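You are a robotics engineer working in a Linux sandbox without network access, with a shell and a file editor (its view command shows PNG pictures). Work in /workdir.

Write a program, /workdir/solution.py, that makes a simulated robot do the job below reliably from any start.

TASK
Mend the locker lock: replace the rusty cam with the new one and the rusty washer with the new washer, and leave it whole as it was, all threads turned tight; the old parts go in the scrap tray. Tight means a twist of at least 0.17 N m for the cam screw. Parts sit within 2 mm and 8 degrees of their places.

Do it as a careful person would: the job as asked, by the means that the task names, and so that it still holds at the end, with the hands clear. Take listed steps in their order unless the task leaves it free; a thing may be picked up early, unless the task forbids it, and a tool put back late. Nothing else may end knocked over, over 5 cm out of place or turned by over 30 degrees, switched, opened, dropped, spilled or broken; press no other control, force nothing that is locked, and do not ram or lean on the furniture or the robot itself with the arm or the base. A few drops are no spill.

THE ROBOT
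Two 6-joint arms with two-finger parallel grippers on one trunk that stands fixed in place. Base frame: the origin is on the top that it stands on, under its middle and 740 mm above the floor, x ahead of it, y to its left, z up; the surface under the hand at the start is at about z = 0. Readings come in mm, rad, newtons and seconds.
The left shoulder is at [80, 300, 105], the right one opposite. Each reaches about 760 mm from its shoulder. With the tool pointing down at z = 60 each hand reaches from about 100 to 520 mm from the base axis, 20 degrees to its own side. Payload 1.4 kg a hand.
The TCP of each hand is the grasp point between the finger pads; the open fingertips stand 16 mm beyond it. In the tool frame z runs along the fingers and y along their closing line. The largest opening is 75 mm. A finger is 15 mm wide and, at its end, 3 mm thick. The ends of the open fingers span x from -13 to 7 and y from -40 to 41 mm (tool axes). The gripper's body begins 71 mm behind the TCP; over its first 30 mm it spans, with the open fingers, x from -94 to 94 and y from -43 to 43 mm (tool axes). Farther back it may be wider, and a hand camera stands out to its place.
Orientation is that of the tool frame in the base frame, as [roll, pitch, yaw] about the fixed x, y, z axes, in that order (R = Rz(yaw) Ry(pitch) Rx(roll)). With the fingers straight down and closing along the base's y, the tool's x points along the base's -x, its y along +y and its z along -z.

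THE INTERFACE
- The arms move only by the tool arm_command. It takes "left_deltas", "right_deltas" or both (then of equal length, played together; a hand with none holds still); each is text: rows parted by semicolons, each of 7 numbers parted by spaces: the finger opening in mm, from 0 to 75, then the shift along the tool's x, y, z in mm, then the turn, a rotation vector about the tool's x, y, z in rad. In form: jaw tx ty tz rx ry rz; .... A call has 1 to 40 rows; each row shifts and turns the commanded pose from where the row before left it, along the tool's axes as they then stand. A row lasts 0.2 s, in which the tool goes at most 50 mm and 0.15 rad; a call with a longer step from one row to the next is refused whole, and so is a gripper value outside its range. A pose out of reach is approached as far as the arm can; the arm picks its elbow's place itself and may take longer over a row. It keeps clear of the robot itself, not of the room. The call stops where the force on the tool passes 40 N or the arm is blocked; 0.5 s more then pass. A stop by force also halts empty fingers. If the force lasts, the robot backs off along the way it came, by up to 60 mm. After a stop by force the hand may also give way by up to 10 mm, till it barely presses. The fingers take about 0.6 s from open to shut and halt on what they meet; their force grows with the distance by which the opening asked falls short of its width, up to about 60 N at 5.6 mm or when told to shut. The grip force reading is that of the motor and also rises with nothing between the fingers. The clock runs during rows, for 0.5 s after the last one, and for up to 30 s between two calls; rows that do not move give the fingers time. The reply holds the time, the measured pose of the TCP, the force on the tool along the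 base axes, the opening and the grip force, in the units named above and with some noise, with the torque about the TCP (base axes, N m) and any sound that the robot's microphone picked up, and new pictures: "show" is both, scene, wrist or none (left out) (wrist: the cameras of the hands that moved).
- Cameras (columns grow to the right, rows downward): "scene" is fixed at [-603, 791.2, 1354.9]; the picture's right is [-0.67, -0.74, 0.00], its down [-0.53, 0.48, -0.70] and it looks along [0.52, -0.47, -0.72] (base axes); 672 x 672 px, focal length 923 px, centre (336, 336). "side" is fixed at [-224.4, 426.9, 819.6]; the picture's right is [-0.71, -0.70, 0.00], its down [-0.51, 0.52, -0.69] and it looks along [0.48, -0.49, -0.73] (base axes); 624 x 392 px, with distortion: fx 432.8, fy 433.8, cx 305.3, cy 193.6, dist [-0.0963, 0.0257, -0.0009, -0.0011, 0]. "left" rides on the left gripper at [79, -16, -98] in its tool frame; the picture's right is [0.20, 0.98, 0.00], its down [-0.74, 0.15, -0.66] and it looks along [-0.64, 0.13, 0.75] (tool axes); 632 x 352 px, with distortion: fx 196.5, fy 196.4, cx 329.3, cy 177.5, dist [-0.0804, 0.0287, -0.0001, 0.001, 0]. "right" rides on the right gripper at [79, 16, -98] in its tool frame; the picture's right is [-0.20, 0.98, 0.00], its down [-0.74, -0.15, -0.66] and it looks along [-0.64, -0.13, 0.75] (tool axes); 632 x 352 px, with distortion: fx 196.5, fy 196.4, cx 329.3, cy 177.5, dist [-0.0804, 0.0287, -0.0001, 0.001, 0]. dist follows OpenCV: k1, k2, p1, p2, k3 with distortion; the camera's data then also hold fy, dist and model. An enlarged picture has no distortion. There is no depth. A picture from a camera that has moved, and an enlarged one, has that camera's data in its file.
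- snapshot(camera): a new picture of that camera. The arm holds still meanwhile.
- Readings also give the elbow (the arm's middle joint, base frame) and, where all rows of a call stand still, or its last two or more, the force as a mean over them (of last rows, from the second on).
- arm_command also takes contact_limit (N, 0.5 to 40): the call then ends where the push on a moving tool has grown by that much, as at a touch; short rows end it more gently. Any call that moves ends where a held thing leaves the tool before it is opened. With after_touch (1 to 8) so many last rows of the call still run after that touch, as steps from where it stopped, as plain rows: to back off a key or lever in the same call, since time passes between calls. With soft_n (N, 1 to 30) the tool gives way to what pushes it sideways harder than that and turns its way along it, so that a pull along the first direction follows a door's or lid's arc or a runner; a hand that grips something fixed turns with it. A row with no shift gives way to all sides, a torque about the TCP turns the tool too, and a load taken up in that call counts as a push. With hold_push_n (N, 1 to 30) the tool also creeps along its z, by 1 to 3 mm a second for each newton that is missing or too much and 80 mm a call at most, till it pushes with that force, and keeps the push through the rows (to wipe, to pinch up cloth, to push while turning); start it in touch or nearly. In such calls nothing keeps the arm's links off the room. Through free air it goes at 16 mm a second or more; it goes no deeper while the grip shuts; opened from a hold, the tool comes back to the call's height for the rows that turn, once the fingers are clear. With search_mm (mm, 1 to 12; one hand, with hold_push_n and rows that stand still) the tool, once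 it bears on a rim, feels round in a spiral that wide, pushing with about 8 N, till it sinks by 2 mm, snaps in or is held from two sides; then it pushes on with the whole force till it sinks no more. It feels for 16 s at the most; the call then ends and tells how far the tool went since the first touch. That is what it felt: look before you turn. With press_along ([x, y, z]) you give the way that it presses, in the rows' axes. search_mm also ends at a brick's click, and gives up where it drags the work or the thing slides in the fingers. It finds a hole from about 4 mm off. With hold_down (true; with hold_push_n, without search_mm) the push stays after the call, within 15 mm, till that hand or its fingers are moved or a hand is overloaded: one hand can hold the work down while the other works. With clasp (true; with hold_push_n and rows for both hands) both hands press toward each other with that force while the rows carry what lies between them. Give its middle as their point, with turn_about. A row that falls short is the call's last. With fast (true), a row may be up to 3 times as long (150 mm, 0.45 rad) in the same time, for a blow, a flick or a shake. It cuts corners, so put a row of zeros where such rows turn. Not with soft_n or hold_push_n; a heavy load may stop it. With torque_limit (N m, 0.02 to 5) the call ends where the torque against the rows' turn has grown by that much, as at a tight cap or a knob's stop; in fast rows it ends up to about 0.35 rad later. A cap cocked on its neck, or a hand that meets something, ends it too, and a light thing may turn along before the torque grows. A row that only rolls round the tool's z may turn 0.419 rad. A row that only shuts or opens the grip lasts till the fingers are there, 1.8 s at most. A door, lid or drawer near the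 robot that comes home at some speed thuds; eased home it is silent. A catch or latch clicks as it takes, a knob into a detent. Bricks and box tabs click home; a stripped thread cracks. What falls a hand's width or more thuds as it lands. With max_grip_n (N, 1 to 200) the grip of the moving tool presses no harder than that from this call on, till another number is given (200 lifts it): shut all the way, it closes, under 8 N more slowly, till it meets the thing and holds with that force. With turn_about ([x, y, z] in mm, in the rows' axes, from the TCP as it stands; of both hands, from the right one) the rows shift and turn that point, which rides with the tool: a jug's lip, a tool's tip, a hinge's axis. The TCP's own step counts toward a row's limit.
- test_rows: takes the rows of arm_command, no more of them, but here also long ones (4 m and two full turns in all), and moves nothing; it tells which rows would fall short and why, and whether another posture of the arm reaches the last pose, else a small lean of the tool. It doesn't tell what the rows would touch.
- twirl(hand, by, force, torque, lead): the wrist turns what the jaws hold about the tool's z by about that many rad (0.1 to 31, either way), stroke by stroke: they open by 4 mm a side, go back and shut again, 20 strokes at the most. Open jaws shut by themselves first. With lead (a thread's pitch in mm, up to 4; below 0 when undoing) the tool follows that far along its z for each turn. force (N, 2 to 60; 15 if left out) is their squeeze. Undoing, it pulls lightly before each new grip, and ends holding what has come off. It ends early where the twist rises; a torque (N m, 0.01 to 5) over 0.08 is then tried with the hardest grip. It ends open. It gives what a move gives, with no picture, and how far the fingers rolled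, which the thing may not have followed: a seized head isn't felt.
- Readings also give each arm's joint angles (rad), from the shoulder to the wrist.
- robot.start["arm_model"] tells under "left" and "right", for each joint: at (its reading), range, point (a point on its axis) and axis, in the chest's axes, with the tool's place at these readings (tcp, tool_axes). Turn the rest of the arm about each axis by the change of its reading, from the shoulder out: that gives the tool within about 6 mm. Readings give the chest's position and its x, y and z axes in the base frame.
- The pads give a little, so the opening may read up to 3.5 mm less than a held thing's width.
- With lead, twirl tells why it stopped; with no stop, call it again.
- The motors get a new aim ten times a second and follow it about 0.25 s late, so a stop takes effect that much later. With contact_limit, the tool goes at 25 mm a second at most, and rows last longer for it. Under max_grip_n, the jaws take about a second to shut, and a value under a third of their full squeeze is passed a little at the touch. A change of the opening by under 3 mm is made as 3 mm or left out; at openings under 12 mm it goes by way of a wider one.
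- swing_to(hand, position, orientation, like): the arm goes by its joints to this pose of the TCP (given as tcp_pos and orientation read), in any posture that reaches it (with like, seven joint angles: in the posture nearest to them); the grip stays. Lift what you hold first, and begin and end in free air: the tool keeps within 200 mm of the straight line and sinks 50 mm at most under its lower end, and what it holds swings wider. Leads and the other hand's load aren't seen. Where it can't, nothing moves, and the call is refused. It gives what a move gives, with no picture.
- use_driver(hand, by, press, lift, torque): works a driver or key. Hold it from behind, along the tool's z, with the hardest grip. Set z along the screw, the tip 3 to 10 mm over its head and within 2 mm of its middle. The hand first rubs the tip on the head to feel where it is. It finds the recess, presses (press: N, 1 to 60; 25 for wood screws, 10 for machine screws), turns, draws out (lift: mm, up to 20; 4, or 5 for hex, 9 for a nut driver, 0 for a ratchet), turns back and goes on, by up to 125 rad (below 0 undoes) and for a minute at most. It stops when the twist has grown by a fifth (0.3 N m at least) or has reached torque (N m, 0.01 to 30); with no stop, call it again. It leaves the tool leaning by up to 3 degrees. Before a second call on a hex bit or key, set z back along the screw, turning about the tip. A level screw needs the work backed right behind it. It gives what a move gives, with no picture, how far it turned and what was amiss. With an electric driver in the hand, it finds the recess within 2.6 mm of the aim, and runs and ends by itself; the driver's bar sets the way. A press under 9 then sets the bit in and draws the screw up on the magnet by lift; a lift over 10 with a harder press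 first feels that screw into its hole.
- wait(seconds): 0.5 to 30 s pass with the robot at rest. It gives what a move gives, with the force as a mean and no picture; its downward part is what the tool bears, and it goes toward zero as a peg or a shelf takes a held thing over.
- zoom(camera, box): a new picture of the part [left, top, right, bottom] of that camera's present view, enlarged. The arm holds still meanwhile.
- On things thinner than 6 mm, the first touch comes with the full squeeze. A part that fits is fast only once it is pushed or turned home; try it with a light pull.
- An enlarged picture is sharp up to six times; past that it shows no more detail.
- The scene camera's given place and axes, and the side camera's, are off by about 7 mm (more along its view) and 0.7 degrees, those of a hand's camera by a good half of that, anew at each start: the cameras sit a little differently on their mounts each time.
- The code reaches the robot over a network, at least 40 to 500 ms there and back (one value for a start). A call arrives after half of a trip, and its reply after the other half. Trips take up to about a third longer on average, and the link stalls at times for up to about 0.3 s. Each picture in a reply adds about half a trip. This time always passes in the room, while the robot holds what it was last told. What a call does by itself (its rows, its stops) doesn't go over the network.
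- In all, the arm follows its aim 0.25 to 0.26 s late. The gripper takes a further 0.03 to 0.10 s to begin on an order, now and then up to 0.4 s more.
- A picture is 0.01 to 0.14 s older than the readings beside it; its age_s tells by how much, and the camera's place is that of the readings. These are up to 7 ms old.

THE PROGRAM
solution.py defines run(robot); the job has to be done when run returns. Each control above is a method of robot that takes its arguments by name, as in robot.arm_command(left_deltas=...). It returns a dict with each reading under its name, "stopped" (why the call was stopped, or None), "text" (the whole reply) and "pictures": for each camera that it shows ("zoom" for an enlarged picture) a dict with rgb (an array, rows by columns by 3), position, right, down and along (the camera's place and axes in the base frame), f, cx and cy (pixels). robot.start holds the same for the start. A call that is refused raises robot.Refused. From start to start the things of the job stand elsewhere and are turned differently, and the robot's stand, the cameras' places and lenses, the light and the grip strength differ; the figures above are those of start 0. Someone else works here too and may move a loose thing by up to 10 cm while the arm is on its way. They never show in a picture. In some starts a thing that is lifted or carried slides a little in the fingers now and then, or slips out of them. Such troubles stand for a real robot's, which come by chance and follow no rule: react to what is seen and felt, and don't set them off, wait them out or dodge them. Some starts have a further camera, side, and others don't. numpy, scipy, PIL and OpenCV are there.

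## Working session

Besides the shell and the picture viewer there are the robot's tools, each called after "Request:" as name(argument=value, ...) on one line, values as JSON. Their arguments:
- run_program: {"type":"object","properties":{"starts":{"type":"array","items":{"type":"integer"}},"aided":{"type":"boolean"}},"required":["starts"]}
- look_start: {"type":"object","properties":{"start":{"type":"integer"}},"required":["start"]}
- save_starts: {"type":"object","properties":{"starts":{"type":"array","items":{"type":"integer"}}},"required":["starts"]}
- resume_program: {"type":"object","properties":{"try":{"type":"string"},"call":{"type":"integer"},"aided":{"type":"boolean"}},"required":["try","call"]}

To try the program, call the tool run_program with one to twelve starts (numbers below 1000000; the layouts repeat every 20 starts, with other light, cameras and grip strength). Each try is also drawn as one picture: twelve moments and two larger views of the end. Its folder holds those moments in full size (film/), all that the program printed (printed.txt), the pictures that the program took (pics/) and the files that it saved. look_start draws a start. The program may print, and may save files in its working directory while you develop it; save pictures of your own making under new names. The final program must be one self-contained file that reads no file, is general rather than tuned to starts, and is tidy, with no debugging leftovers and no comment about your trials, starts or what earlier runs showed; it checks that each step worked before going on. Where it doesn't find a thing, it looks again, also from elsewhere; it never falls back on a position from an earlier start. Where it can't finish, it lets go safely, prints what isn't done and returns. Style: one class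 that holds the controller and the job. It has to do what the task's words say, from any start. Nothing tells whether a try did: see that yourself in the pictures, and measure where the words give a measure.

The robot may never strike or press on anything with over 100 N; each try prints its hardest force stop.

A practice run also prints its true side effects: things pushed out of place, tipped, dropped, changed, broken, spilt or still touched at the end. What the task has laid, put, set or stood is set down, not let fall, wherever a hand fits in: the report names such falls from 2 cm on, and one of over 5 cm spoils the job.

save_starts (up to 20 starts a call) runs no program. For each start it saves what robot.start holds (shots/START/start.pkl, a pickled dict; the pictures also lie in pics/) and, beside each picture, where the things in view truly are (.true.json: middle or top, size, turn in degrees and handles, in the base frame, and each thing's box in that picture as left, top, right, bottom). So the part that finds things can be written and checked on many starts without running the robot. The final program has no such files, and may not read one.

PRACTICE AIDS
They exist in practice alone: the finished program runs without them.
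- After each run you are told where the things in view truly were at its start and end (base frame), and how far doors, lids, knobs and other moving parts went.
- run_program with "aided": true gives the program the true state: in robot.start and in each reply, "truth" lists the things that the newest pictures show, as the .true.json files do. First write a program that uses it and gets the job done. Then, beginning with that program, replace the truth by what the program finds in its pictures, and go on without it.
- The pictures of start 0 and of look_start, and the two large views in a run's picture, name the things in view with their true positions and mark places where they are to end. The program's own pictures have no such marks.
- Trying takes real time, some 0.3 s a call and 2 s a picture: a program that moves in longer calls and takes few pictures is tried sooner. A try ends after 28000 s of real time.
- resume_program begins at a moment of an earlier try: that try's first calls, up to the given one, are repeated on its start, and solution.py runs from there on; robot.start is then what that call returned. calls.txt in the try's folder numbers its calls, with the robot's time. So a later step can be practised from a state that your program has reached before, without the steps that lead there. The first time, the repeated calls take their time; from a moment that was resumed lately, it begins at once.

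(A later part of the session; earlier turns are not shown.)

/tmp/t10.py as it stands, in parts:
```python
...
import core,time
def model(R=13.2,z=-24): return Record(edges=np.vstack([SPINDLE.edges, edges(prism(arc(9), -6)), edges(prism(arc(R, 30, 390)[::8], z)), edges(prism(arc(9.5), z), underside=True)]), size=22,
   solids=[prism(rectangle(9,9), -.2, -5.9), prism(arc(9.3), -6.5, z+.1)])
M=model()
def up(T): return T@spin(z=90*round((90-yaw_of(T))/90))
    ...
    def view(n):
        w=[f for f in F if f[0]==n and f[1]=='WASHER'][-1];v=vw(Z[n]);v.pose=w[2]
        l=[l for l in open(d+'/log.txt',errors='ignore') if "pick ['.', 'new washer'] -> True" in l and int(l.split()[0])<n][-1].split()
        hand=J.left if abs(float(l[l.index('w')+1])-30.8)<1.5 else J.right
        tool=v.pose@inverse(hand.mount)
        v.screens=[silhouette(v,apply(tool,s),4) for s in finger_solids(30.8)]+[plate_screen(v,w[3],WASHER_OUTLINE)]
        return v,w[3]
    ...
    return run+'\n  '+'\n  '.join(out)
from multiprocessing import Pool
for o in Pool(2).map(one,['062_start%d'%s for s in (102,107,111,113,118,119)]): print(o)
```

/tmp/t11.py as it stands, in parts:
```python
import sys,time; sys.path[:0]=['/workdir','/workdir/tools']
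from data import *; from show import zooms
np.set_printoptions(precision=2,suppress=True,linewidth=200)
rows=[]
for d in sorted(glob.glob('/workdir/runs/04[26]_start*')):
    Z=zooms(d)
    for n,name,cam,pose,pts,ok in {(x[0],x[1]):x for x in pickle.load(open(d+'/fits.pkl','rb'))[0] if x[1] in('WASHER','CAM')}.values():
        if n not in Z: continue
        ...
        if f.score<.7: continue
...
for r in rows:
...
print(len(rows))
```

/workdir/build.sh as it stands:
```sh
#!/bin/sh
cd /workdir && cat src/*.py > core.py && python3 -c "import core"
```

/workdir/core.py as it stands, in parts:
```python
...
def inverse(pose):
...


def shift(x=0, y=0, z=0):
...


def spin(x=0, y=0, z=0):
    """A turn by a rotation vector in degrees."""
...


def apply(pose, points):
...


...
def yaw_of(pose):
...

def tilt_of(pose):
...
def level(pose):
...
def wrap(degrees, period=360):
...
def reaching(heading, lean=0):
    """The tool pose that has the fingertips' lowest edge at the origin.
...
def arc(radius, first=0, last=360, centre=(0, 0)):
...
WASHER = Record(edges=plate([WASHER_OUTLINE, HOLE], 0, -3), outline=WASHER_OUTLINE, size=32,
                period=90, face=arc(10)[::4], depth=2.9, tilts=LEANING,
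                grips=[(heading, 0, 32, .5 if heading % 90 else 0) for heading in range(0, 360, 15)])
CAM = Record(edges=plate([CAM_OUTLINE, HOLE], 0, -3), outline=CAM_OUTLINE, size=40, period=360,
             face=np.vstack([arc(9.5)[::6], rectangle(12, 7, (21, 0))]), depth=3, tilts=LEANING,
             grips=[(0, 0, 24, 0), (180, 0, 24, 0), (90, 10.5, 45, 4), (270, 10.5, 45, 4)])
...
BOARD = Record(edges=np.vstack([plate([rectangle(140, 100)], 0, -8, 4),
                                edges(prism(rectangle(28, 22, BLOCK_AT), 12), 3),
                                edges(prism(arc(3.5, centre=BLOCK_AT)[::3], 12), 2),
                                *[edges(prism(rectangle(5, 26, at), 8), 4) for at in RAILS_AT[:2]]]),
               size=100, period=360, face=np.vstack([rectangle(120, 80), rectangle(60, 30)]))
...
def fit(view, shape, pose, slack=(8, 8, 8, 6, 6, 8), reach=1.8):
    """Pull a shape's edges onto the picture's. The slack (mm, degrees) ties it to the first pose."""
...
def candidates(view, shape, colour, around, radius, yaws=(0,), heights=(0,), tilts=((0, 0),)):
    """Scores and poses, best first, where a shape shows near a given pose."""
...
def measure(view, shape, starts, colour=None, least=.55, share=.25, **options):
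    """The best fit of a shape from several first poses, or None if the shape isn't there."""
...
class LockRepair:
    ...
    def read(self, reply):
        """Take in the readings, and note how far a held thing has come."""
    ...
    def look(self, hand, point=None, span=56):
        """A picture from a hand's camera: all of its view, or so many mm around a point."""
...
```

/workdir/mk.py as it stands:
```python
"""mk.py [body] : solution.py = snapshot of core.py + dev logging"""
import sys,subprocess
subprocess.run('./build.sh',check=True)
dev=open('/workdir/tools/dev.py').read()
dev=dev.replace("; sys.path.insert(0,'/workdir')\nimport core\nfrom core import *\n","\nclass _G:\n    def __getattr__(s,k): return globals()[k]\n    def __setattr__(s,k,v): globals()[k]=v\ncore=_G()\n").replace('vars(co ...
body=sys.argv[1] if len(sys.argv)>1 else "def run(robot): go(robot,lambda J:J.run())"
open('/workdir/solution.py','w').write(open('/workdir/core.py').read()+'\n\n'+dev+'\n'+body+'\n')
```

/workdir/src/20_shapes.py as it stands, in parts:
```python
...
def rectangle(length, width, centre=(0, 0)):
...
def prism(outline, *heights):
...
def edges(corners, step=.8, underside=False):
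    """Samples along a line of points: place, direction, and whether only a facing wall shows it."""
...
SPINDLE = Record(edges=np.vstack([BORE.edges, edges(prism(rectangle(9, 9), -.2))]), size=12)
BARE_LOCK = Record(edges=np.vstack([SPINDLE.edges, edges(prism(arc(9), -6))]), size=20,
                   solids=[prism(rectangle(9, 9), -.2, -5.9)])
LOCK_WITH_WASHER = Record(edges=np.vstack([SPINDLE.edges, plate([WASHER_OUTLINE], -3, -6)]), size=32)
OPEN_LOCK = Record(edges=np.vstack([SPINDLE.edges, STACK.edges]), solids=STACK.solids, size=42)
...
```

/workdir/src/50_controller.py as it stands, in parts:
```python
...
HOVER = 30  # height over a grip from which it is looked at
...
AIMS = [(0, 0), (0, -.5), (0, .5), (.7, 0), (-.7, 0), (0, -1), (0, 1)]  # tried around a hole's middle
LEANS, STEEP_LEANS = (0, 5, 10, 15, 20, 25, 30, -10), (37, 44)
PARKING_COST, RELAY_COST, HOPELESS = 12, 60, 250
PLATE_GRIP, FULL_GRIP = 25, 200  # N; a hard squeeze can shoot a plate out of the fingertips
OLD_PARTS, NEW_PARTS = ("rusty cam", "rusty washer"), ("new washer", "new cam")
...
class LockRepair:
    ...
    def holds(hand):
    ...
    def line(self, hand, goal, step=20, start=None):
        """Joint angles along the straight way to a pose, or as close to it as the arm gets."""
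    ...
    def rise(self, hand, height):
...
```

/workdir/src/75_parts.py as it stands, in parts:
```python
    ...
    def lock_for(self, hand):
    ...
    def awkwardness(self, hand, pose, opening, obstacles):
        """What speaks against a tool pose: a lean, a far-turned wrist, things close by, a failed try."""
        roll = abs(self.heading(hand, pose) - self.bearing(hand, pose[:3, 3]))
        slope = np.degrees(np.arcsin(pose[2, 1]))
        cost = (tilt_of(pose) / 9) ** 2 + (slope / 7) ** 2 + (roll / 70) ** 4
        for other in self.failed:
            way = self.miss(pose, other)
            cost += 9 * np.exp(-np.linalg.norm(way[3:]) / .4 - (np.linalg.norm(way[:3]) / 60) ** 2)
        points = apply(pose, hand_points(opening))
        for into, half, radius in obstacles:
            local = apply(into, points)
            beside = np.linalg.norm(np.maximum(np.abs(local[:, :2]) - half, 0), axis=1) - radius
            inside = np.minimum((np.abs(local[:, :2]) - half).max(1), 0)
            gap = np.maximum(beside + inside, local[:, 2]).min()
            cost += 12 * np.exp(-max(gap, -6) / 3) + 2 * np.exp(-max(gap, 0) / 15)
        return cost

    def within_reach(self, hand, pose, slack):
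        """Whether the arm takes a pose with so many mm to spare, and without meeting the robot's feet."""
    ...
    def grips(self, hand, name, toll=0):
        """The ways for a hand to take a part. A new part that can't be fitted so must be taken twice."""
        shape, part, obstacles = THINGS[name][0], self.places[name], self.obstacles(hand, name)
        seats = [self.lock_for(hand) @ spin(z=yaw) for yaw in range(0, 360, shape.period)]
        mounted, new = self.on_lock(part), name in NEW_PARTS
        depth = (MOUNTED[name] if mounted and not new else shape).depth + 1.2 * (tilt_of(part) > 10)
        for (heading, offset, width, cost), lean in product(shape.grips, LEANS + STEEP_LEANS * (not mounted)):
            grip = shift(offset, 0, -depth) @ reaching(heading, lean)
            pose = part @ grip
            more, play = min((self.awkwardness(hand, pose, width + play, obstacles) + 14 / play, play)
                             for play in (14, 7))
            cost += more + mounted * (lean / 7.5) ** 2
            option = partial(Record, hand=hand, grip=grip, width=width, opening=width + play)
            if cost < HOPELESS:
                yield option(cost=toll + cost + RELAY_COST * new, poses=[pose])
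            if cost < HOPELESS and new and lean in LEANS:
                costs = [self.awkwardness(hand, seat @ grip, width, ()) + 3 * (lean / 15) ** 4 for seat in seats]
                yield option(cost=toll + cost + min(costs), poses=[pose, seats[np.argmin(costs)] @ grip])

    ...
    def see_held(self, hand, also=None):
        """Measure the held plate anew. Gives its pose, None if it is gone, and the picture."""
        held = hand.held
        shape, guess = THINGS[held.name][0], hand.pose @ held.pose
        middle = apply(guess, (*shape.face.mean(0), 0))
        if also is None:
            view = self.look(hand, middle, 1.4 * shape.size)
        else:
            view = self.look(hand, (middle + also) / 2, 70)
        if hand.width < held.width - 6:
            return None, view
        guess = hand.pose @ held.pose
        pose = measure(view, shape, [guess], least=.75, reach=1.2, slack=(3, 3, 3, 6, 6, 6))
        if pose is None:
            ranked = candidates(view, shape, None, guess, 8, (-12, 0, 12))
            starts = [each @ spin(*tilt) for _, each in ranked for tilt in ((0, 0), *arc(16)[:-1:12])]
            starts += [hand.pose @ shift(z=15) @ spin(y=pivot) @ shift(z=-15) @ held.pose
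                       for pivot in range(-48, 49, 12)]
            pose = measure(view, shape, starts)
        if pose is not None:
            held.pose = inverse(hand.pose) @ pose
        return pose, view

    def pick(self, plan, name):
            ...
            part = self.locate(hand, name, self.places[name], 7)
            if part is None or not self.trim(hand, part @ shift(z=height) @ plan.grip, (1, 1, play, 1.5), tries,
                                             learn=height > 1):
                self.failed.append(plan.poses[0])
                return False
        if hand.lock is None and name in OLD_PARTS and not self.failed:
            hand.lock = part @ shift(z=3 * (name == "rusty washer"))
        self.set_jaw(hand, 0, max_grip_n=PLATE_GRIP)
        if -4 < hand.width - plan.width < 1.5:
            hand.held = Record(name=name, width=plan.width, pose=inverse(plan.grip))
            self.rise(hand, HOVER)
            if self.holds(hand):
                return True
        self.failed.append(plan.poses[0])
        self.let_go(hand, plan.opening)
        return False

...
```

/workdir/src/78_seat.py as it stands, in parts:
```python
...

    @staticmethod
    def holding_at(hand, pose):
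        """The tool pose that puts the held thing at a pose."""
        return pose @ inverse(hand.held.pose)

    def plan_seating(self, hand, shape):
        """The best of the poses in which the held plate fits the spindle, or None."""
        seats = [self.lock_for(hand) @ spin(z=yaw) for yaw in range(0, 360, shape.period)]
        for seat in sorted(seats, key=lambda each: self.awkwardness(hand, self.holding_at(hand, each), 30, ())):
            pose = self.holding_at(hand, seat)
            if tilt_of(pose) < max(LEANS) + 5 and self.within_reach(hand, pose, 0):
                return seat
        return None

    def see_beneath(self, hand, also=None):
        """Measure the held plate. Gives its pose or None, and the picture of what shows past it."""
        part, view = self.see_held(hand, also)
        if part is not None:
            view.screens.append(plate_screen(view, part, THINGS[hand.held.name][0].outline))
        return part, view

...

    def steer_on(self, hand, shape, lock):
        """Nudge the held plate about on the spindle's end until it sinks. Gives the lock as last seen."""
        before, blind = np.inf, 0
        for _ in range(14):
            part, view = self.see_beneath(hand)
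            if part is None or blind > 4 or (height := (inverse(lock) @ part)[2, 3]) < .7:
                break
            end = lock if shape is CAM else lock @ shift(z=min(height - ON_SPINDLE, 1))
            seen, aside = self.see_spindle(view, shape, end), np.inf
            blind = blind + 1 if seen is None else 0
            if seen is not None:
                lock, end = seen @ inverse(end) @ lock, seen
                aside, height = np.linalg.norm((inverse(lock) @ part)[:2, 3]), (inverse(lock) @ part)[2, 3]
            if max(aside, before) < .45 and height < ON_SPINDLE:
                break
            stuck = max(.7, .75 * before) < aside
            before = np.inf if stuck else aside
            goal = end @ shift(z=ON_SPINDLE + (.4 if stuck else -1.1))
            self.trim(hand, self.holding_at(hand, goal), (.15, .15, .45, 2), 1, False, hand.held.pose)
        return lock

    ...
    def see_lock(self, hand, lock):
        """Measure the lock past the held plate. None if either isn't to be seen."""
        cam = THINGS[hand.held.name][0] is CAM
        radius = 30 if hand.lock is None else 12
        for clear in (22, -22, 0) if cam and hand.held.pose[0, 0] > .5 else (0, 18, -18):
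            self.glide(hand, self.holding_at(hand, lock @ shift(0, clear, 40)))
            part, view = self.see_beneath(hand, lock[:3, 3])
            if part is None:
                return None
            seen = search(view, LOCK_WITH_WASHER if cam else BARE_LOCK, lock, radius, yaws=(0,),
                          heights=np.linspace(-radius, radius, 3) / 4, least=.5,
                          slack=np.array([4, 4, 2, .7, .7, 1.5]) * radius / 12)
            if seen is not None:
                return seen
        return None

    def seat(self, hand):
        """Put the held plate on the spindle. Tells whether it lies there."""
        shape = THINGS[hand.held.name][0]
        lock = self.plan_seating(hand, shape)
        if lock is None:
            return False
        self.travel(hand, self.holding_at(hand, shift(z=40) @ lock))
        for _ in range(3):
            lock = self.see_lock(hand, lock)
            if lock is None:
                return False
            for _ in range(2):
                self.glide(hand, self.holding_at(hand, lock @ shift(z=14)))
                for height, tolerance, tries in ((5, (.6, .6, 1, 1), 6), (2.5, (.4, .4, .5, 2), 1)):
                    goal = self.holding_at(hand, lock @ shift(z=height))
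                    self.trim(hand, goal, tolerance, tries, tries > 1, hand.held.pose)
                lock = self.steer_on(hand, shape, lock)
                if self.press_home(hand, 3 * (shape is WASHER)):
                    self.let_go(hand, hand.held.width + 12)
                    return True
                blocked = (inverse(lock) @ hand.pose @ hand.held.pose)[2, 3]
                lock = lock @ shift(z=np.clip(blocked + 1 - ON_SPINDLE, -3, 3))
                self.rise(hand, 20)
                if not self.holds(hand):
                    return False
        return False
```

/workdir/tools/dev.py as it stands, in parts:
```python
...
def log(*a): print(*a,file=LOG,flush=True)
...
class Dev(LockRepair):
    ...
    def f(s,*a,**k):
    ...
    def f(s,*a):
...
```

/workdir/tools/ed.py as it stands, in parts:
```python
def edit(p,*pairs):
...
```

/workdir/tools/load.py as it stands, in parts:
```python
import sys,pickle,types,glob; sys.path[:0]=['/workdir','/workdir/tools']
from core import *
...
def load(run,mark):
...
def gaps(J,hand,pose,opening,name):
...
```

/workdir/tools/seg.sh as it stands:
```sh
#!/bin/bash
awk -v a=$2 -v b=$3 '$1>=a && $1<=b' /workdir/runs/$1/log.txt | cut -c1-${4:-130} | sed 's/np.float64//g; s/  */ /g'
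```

```bash
cd /workdir && python3 - <<'EOF'
s=open('/tmp/t10.py').read()
i=s.index("    L={}");j=s.index("from multi")
s=s[:i]+'''    f=[f for f in F if f[1]=='BARE_LOCK' and f[5]][0];v,_=view(f[0]);T=up(f[3]);o={}
    for p in product((12.5,12.7,12.9),(-23,-24,-25),(9.2,9.5),(9,9.3)):
        r=max((fit(v,model(*p),T@spin(*t),slack=(4,4,2,2,2,1.5),reach=1.) for t in((0,0),(1.5,0),(-1.5,0),(0,1.5),(0,-1.5))),key=lambda x:x.score)
        o[p]=(r.score,(inverse(T)@r.pose)[2,3])
    return o
from multiprocessing import Pool
R=Pool(2).map(one,['062_start%d'%s for s in (102,107,111,113,118,119)])
for p in sorted(R[0],key=lambda p:-np.mean([r[p][0] for r in R]))[:10]: print(p,'%.3f %.2f'%tuple(np.mean([r[p] for r in R],0)))
'''
s=s.replace("def model(R=13.2,z=-24)","def model(R=13.2,z=-24,b=9.5,t=9)").replace("arc(9.5), z)","arc(b), z)").replace("arc(9), -6","arc(t), -6").replace("arc(9.3), -6.5","arc(b-.2), -6.5")
open('/tmp/t11.py','w').write(s)
EOF
python3 /tmp/t11.py; tools/seg.sh 062_start106 219 335 120 | grep -av "NO 0.[0-4]" | head -60; tools/seg.sh 062_start106 335 345 120;  tools/seg.sh 062_start106 610 625 120
```

```text
(12.9, -24, 9.5, 9) 0.762 -0.04
(12.9, -23, 9.5, 9) 0.760 0.29
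(12.7, -24, 9.5, 9) 0.750 0.09
(12.7, -23, 9.5, 9) 0.750 0.86
(12.9, -25, 9.5, 9) 0.740 -0.41
(12.7, -24, 9.2, 9) 0.738 0.02
(12.5, -24, 9.2, 9) 0.736 0.27
(12.5, -23, 9.2, 9) 0.731 0.66
(12.7, -23, 9.2, 9) 0.730 0.71
(12.5, -23, 9.5, 9) 0.730 0.81
219 red (array([215.5, 167.7, 37. ]), 80)
219 find ['right', 'tray'] -> w 60.0 41.8 t 458.2
219 in_tray ['rusty washer'] -> True w 60.0 41.8 t 458.2
219 MARK scrap_rusty_washer 458.2
220 plan right cost 45.3 h30 l10 open 46 slack 15
222 pick ['.', 'new washer'] -> False w 60.0 59.8 t 466.6
238 fit WASHER OK 0.79 0.66 [ 296.65 -148.86 3.7 ] yaw -4.0 [-0.1 -0.8]
238 survey ['.', 'right'] -> w 60.0 59.8 t 489.5
238 find ['right', 'new washer'] -> w 60.0 59.8 t 489.5
238 plan right cost 66.2 h90 l10 open 46 slack 15
240 pick ['.', 'new washer'] -> False w 60.0 59.8 t 497.1
242 fit WASHER NO 0.53 0.62 [ 293.92 -154.19 3.23] yaw 76.4 [-0.2 2.9]
242 fit WASHER NO 0.50 0.69 [ 295.07 -147.1 -8.72] yaw 71.8 [ 1.3 29. ]
243 fit WASHER OK 0.63 0.60 [ 294.23 -154.64 4.82] yaw -4.2 [1.3 0.1]
243 find ['right', 'new washer'] -> w 60.0 59.8 t 500.1
243 plan right cost 112.2 h0 l0 open 39 slack 15
245 fit WASHER OK 0.93 0.65 [ 291.54 -153.37 2.66] yaw -4.4 [-0.7 -0.8]
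246 fit ? OK 0.98 0.50 [ 294.5 -149.26 39.67] yaw 92.9 [-0.4 0. ]
246 plan right cost 109.9 h15 l0 open 39 slack 8
248 fit WASHER OK 0.73 0.69 [ 290.5 -151.89 1.83] yaw -4.2 [-0. -0.7]
260 trim False 12 [ 7.7 15.4 -45.4] -> [ 7.71 16.5 -46.28] [3.5 0.9 0. ]
260 pick ['.', 'new washer'] -> False w 60.0 40.1 t 535.5
262 fit WASHER OK 0.80 0.65 [ 289.6 -152.93 4.07] yaw -4.1 [ 0.1 -0.6]
262 find ['right', 'new washer'] -> w 60.0 40.1 t 537.1
262 plan right cost 112.2 h75 l0 open 39 slack 15
264 pick ['.', 'new washer'] -> False w 60.0 60.2 t 545.2
266 fit WASHER NO 0.50 0.70 [ 293.06 -150.29 0.41] yaw 4.1 [-0.4 4.7]
266 fit WASHER NO 0.53 0.68 [ 295.18 -142.7 -12.43] yaw -6.4 [-3.6 21.2]
280 fit WASHER OK 0.78 0.66 [ 295.46 -147.85 2.95] yaw 86.0 [-0.2 -1.4]
280 survey ['.', 'right'] -> w 60.0 60.2 t 567.6
280 find ['right', 'new washer'] -> w 60.0 60.2 t 567.6
280 plan left cost 108.2 h180 l44 open 39 slack 15
283 fit WASHER OK 0.92 0.72 [ 294.47 -150.71 2.93] yaw 79.9 [ 0.8 -0.2]
284 fit ? OK 0.82 0.64 [ 295.18 -144.77 39.28] yaw 92.0 [-0.6 0.4]
284 plan left cost 110.7 h195 l44 open 39 slack 8
286 fit WASHER OK 0.86 0.72 [ 295.99 -151.2 3.04] yaw 80.1 [ 0.8 -0.6]
289 trim True 3 [ 5.2 -3.5 -5.5] -> [ 0.72 -0.66 0.95] [-0.3 -0.2 0.2]
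290 fit WASHER OK 0.84 0.72 [ 296.65 -151.37 2.99] yaw 80.1 [ 0.8 -0.6]
291 trim True 1 [ 2.4 -0.9 -5.7] -> [ 0.86 -0.64 0.47] [-0.7 -0.1 0.2]
293 fit WASHER OK 0.83 0.69 [ 297.09 -150.93 2.68] yaw 80.1 [ 0.7 -0.6]
300 trim True 7 [ 2. -0.6 -0.7] -> [-0.34 0.24 -0.59] [-0.4 0.2 -0.1]
302 pick ['.', 'new washer'] -> True w 30.8 60.2 t 612.6
302 seat ['left'] -> False w 30.8 60.2 t 612.6
304 fit BOARD OK 0.85 0.48 [176.71 -75.91 14.19] yaw 117.1 [ 2.2 -0.8]
310 let_go ['left', 42] -> w 41.7 60.2 t 629.6
310 lay_down ['left', 'board'] -> True w 41.7 60.2 t 629.6
313 fit WASHER OK 0.80 0.61 [163.63 -6.92 19.26] yaw 100.6 [ 2.2 -2. ]
313 find ['left', 'new washer'] -> w 59.7 60.2 t 632.2
313 regain ['left', 'new washer'] -> w 59.7 60.2 t 632.2
616 trim True 7 [ 0.7 -1.8 -0.4] -> [-1. 1.26 -0.26] [-0.4 -0.1 0. ]
618 pick ['.', 'new washer'] -> True w 30.8 60.2 t 742.1
618 seat ['left'] -> False w 30.8 60.2 t 742.1
620 fit BOARD OK 0.84 0.49 [178.49 -75.51 13.97] yaw 117.5 [ 2.2 -0.8]
625 let_go ['left', 42] -> w 41.7 60.2 t 758.4
625 lay_down ['left', 'board'] -> True w 41.7 60.2 t 758.4
```

```bash
cd /workdir && awk '$1>=313 && $1<=650' runs/062_start106/log.txt | grep -a "plan\|pick\|WASHER OK" | cut -c1-120 | sed 's/  */ /g' | head -24; sed -n '316,320p;600,612p' runs/062_start106/calls.txt; for s in 102 107 111 113 118; do echo $s $(grep -ac test_rows runs/062_start$s/calls.txt); done; grep -a "mov\|someone" -i runs/062_start106/printed.txt | head
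```

```text
313 fit WASHER OK 0.80 0.61 [163.63 -6.92 19.26] yaw 100.6 [ 2.2 -2. ]
597 plan left cost 89.2 h135 l5 open 46 slack 15
599 fit WASHER OK 0.75 0.70 [162.48 -13.42 15.75] yaw 100.8 [ 2.2 -1. ]
601 plan left cost 73.0 h135 l5 open 46 slack 8
603 fit WASHER OK 0.85 0.70 [165.43 -13.99 14.79] yaw 100.6 [ 2.4 -1.1]
606 fit WASHER OK 0.83 0.71 [164.83 -14.46 15.06] yaw 100.5 [ 2.6 -1. ]
609 fit WASHER OK 0.82 0.69 [164.77 -14.59 15.1 ] yaw 100.6 [ 2.4 -1.1]
618 pick ['.', 'new washer'] -> True w 30.8 60.2 t 742.1
628 fit WASHER OK 0.77 0.71 [202.55 -94.52 14.95] yaw 116.3 [ 2.4 -1.2]
628 plan right cost 28.5 h315 l0 open 46 slack 15
631 fit WASHER OK 0.95 0.69 [ 203.83 -103.04 11.76] yaw 121.8 [ 0.1 -1.5]
633 plan right cost 19.7 h315 l5 open 46 slack 8
635 fit WASHER OK 0.86 0.70 [ 204.72 -104.07 11.89] yaw 121.4 [-0.2 -1.2]
638 fit WASHER OK 0.85 0.70 [ 204.3 -104.18 11.76] yaw 121.6 [-0.2 -1.3]
642 fit WASHER OK 0.83 0.70 [ 204.12 -104.31 11.99] yaw 121.6 [-0. -1.2]
647 pick ['.', 'new washer'] -> True w 59.7 30.8 t 802.2
650 fit WASHER OK 0.92 0.60 [ 301.44 -189.49 97. ] yaw 92.8 [-1.3 -0.7]
316 637.3 s test_rows
317 637.5 s test_rows
318 637.8 s test_rows
319 638.0 s test_rows
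320 638.3 s test_rows
600 712.7 s zoom
601 717.8 s test_rows
602 722.3 s arm_command
603 722.5 s zoom
604 724.3 s arm_command
605 725.6 s arm_command
606 725.9 s zoom
607 727.6 s arm_command
608 728.7 s arm_command
609 729.0 s zoom
610 730.6 s arm_command
611 732.1 s arm_command
612 733.5 s arm_command
102 2
107 39
111 22
113 34
118 5
```

```bash
cd /workdir && python3 - <<'EOF'
import glob,re,numpy as np
for d in sorted(glob.glob('runs/0[3-6]*_start*')):
    try: L=open(d+'/log.txt',errors='ignore').read().split('\n')
    except: continue
    if not any('MARK unscrew' in l for l in L) or not any('MARK get_ready' in l for l in L): continue
    ph=0;first={};o=''
    rdy=[int(l.split()[0]) for l in L if 'MARK get_ready' in l][0]
    rw=[int(l.split()[0]) for l in L if 'MARK scrap_rusty_washer' in l]
    nw=[int(l.split()[0]) for l in L if 'MARK fit_new_new_washer' in l]
    seen={}
    for l in L:
        m=re.match(r'(\d+)\s+fit (WASHER|CAM|BOARD) OK \S+ \S+ \[\s*(\S+)\s+(\S+)\s+(\S+)\s*\]',l) or re.match(r'(\d+)\s+(red) \(array\(\[\s*(\S+),\s+(\S+),\s+(\S+)\s*\]',l)
        if not m: continue
        n=int(m[1]);p=np.array([float(m[k]) for k in(3,4,5)]);k=m[2]
        if n<=rdy: first[k]=p
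        elif k in first and k not in seen and (k in('BOARD','red') or k=='WASHER' and rw and n>rw[0] or k=='CAM' and nw and n>nw[0]):
            seen[k]=1
            if np.linalg.norm((p-first[k])[:2])>28: o+=f' {k} {first[k][:2].round()}->{p[:2].round()}'
    print(d[5:],len(seen),o)
EOF
```

```text
042_start0 1 
042_start13 2 
042_start17 3 
042_start5 1  BOARD [200. -50.]->[211. -21.]
042_start8 3 
046_start20 1 
046_start26 3 
046_start27 2 
046_start33 2 
048_start40 3 
048_start42 3 
048_start43 3 
048_start45 3 
048_start47 2 
048_start53 3 
048_start56 1 
048_start58 3 
049_start63 4 
049_start66 4 
049_start67 4 
049_start68 3  CAM [324. 222.]->[111.  27.]
049_start73 4 
049_start76 4 
049_start79 4 
060_start81 4 
060_start82 0 
060_start83 4 
060_start84 4 
060_start85 4  BOARD [202. -50.]->[208. -18.] red [231. 132.]->[220. 163.]
060_start86 3 
060_start87 4  BOARD [175.  33.]->[149.  44.]
060_start89 4 
060_start90 4 
060_start91 2 
060_start93 4 
060_start96 4 
062_start101 2  WASHER [204. -40.]->[303. -75.]
062_start102 4 
062_start106 3  WASHER [ 198. -159.]->[ 297. -149.]
062_start107 3  BOARD [175.  31.]->[149.  44.]
062_start111 4 
062_start113 4 
062_start118 4 
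062_start119 3 
```

```bash
cd /workdir && cat > /tmp/e7.py <<'EOF'
import sys; sys.path.insert(0,'/workdir/tools')
from ed import edit
edit('src/20_shapes.py',
 (('BARE_LOCK = ','LOCK_WITH_WASHER = '),'''BARE_LOCK = Record(edges=np.vstack([SPINDLE.edges, edges(prism(arc(9), -6)),
                                    edges(prism(arc(9.5), -24), underside=True),
                                    edges(prism(arc(12.9, 30, 390)[::8], -24))]),
                   solids=[prism(rectangle(9, 9), -.2, -5.9), prism(arc(9.3), -6.5, -23.9)], size=22)
'''))
edit('src/50_controller.py',
 ("LEANS, STEEP_LEANS = (0, 5, 10, 15, 20, 25, 30, -10), (37, 44)\n",
  "LEANS = (0, 5, 10, 15, 20, 25, 30, -10)\nSTEEP_GRIPS = [(37, 0), (44, 0), (44, 6)]  # lean, and mm short of the middle of a part in a tight spot\n"),
 ("12, 60, 250","12, 60, 400"))
edit('src/75_parts.py',
 ("cost += 12 * np.exp(-max(gap, -6) / 3) + 2 * np.exp(-max(gap, 0) / 15)",
  "cost += 12 * np.exp(-max(gap, -6) / 3) + 2 * np.exp(-max(gap, 0) / 15) + 5 * max(-6 - gap, 0)"),
 ("""        for (heading, offset, width, cost), lean in product(shape.grips, LEANS + STEEP_LEANS * (not mounted)):
            grip = shift(offset, 0, -depth) @ reaching(heading, lean)
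""","""        stances = [(lean, 0) for lean in LEANS] + STEEP_GRIPS * (not mounted)
        for (heading, offset, width, cost), (lean, short) in product(shape.grips, stances):
            grip = shift(offset, 0, -depth) @ spin(z=heading) @ shift(-short) @ reaching(0, lean)
"""),
 ("cost += more + mounted * (lean / 7.5) ** 2","cost += more + mounted * (lean / 7.5) ** 2 + 3 * short"),
 ("if -4 < hand.width - plan.width < 1.5:","if -6 < hand.width - plan.width < 1.5:"),
 ("""            self.rise(hand, HOVER)
            if self.holds(hand):
                return True
        self.failed""","""            if tilt_of(plan.grip) > max(LEANS) + 1:
                self.play(hand, self.line(hand, hand.pose @ shift(z=-HOVER), step=6, start=hand.joints))
            self.rise(hand, HOVER)
            if self.holds(hand):
                return True
        self.failed"""),
 ("view = self.look(hand, middle, 1.4 * shape.size)","view = self.look(hand, middle - (0, 0, 6), 58)"),
 ("view = self.look(hand, (middle + also) / 2, 70)","view = self.look(hand, (middle + also) / 2, 76)"))
edit('src/78_seat.py',
 (('    def plan_seating','    def see_beneath'),'''    def plan_seating(self, hand, shape):
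        """Choose among the turns in which the held plate fits the spindle. Tells whether one will do."""
        lock, part = self.lock_for(hand), hand.held.pose
        poses = [lock @ spin(z=yaw) @ inverse(part) for yaw in range(0, 360, shape.period)]
        for pose in sorted(poses, key=lambda each: self.awkwardness(hand, each, 30, ())):
            if tilt_of(pose) < max(LEANS) + 5 and self.within_reach(hand, pose, 0):
                hand.held.pose = inverse(pose) @ lock
                return True
        return False

'''),
 (('    @staticmethod\n    def see_spindle','    def steer_on'),'''    @staticmethod
    def see_spindle(view, shape, guess):
        """The pose of the spindle's end, by what shows in the held plate's hole and past its rim, or None.

        Under a washer too little shows to tell the height, so the guess has to give that.
        """
        lock, play = (LOCK_WITH_WASHER, 1) if shape is CAM else (BARE_LOCK, .01)
        starts = [guess @ shift(x, y) for x, y in product((-3, 0, 3), repeat=2)]
        for each in (SPINDLE, lock):
            starts += [pose for _, pose in candidates(view, each, None, guess, 7, (-3, 0, 3), (0, -2 * play))[:3]]
        return measure(view, lock, starts, share=.1, slack=(3, 3, play, .3, .3, 1.5), reach=1.2)

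'''),
 ("part, view = self.see_beneath(hand, lock[:3, 3])","part, view = self.see_beneath(hand, apply(lock, (0, 0, -8 if cam else -20)))"),
 ("slack=np.array([4, 4, 2, .7, .7, 1.5]) * radius / 12)","slack=np.array([4, 4, 2, 1, 1, 1.5]) * radius / 12)"),
 ("""        lock = self.plan_seating(hand, shape)
        if lock is None:
            return False
""","""        lock = self.lock_for(hand)
        if not self.plan_seating(hand, shape):
            return False
"""))
EOF
python3 /tmp/e7.py && ./build.sh && cat > /tmp/t8.py <<'EOF'
import sys; sys.path[:0]=['/workdir','/workdir/tools']
from load import *
for run,n in(('062_start101',206),('062_start106',283)):
    J=load(run,'scrap_rusty_washer');F=pickle.load(open(f'/workdir/runs/{run}/fits.pkl','rb'))[0];J.failed=[]
    w=J.places['new washer']=[f for f in F if f[0]==n and f[5]][-1][3];dr=[f for f in F if f[0]==n+1 and f[5]][-1][3]
    door=level(J.lock_for(J.left));near=shift(*(inverse(door)@w)[:2,3],-20);J.places['door']=level(dr)@inverse(near)
    print(run,(inverse(J.places['door'])@w)[:3,3])
    for h in J.hands:
        o=sorted([x for x in J.grips(h,'new washer')],key=lambda x:x.cost)
        for p in o[:5]: print(' ',h.name,round(p.cost),f"h{wrap(yaw_of(p.poses[0])+180):.0f} l{np.degrees(np.arcsin(-p.grip[2,0])):.0f}",round(np.linalg.norm(apply(p.grip,(5.4,0,16))[:2])),p.opening,J.within_reach(h,p.poses[0],4),[(a,float(b)) for a,b,c in gaps(J,h,p.poses[0],p.opening,'new washer')])
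EOF
python3 /tmp/t8.py
```

```text
062_start101 [ 16.4  -0.4 -57.3]
  left 195 h-98 l10 2 46 True [(3, -21.1), (6, -1.5)]
  left 197 h-98 l5 3 46 True [(3, -22.2), (6, -1.4)]
  left 200 h-98 l0 4 46 True [(3, -23.7), (6, -0.6)]
  left 200 h-98 l15 1 46 True [(3, -21.1), (6, -1.4)]
  left 200 h-83 l0 4 39 True [(3, -24.3), (6, 0.4)]
  right 211 h-83 l0 4 39 False [(3, -24.3), (6, 0.4)]
  right 211 h-98 l10 2 46 False [(3, -21.1), (6, -1.5)]
  right 212 h-83 l5 3 46 False [(3, -24.7), (6, 0.4)]
  right 214 h-98 l5 3 46 False [(3, -22.2), (6, -1.4)]
  right 216 h-98 l15 1 46 False [(3, -21.1), (6, -1.4)]
062_start106 [ 33.    6.2 -56.4]
  left 110 h-84 l44 6 46 True []
  left 111 h-84 l44 0 39 True [(3, 0.7), (6, 0.7)]
  left 117 h-99 l44 6 39 True []
  left 130 h-85 l37 0 39 True [(3, -2.2), (6, -1.5)]
  left 141 h-99 l44 0 39 True [(3, -2.7), (6, -1.5)]
  right 119 h-84 l44 6 46 False []
  right 119 h-84 l44 0 39 False [(3, 0.7), (6, 0.7)]
  right 130 h-99 l44 6 39 False []
  right 138 h-85 l37 0 39 False [(3, -2.2), (6, -1.5)]
  right 148 h95 l-10 6 46 True [(3, -8.8), (4, -1.8), (6, 0.4)]
```

```bash
cd /workdir && python3 mk.py && wc -l core.py solution.py && ls runs | tail -20
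```

```text
  1688 core.py
  1805 solution.py
  3493 total
060_start82
060_start83
060_start84
060_start85
060_start86
060_start87
060_start89
060_start90
060_start91
060_start93
060_start96
061_start81
062_start101
062_start102
062_start106
062_start107
062_start111
062_start113
062_start118
062_start119
```

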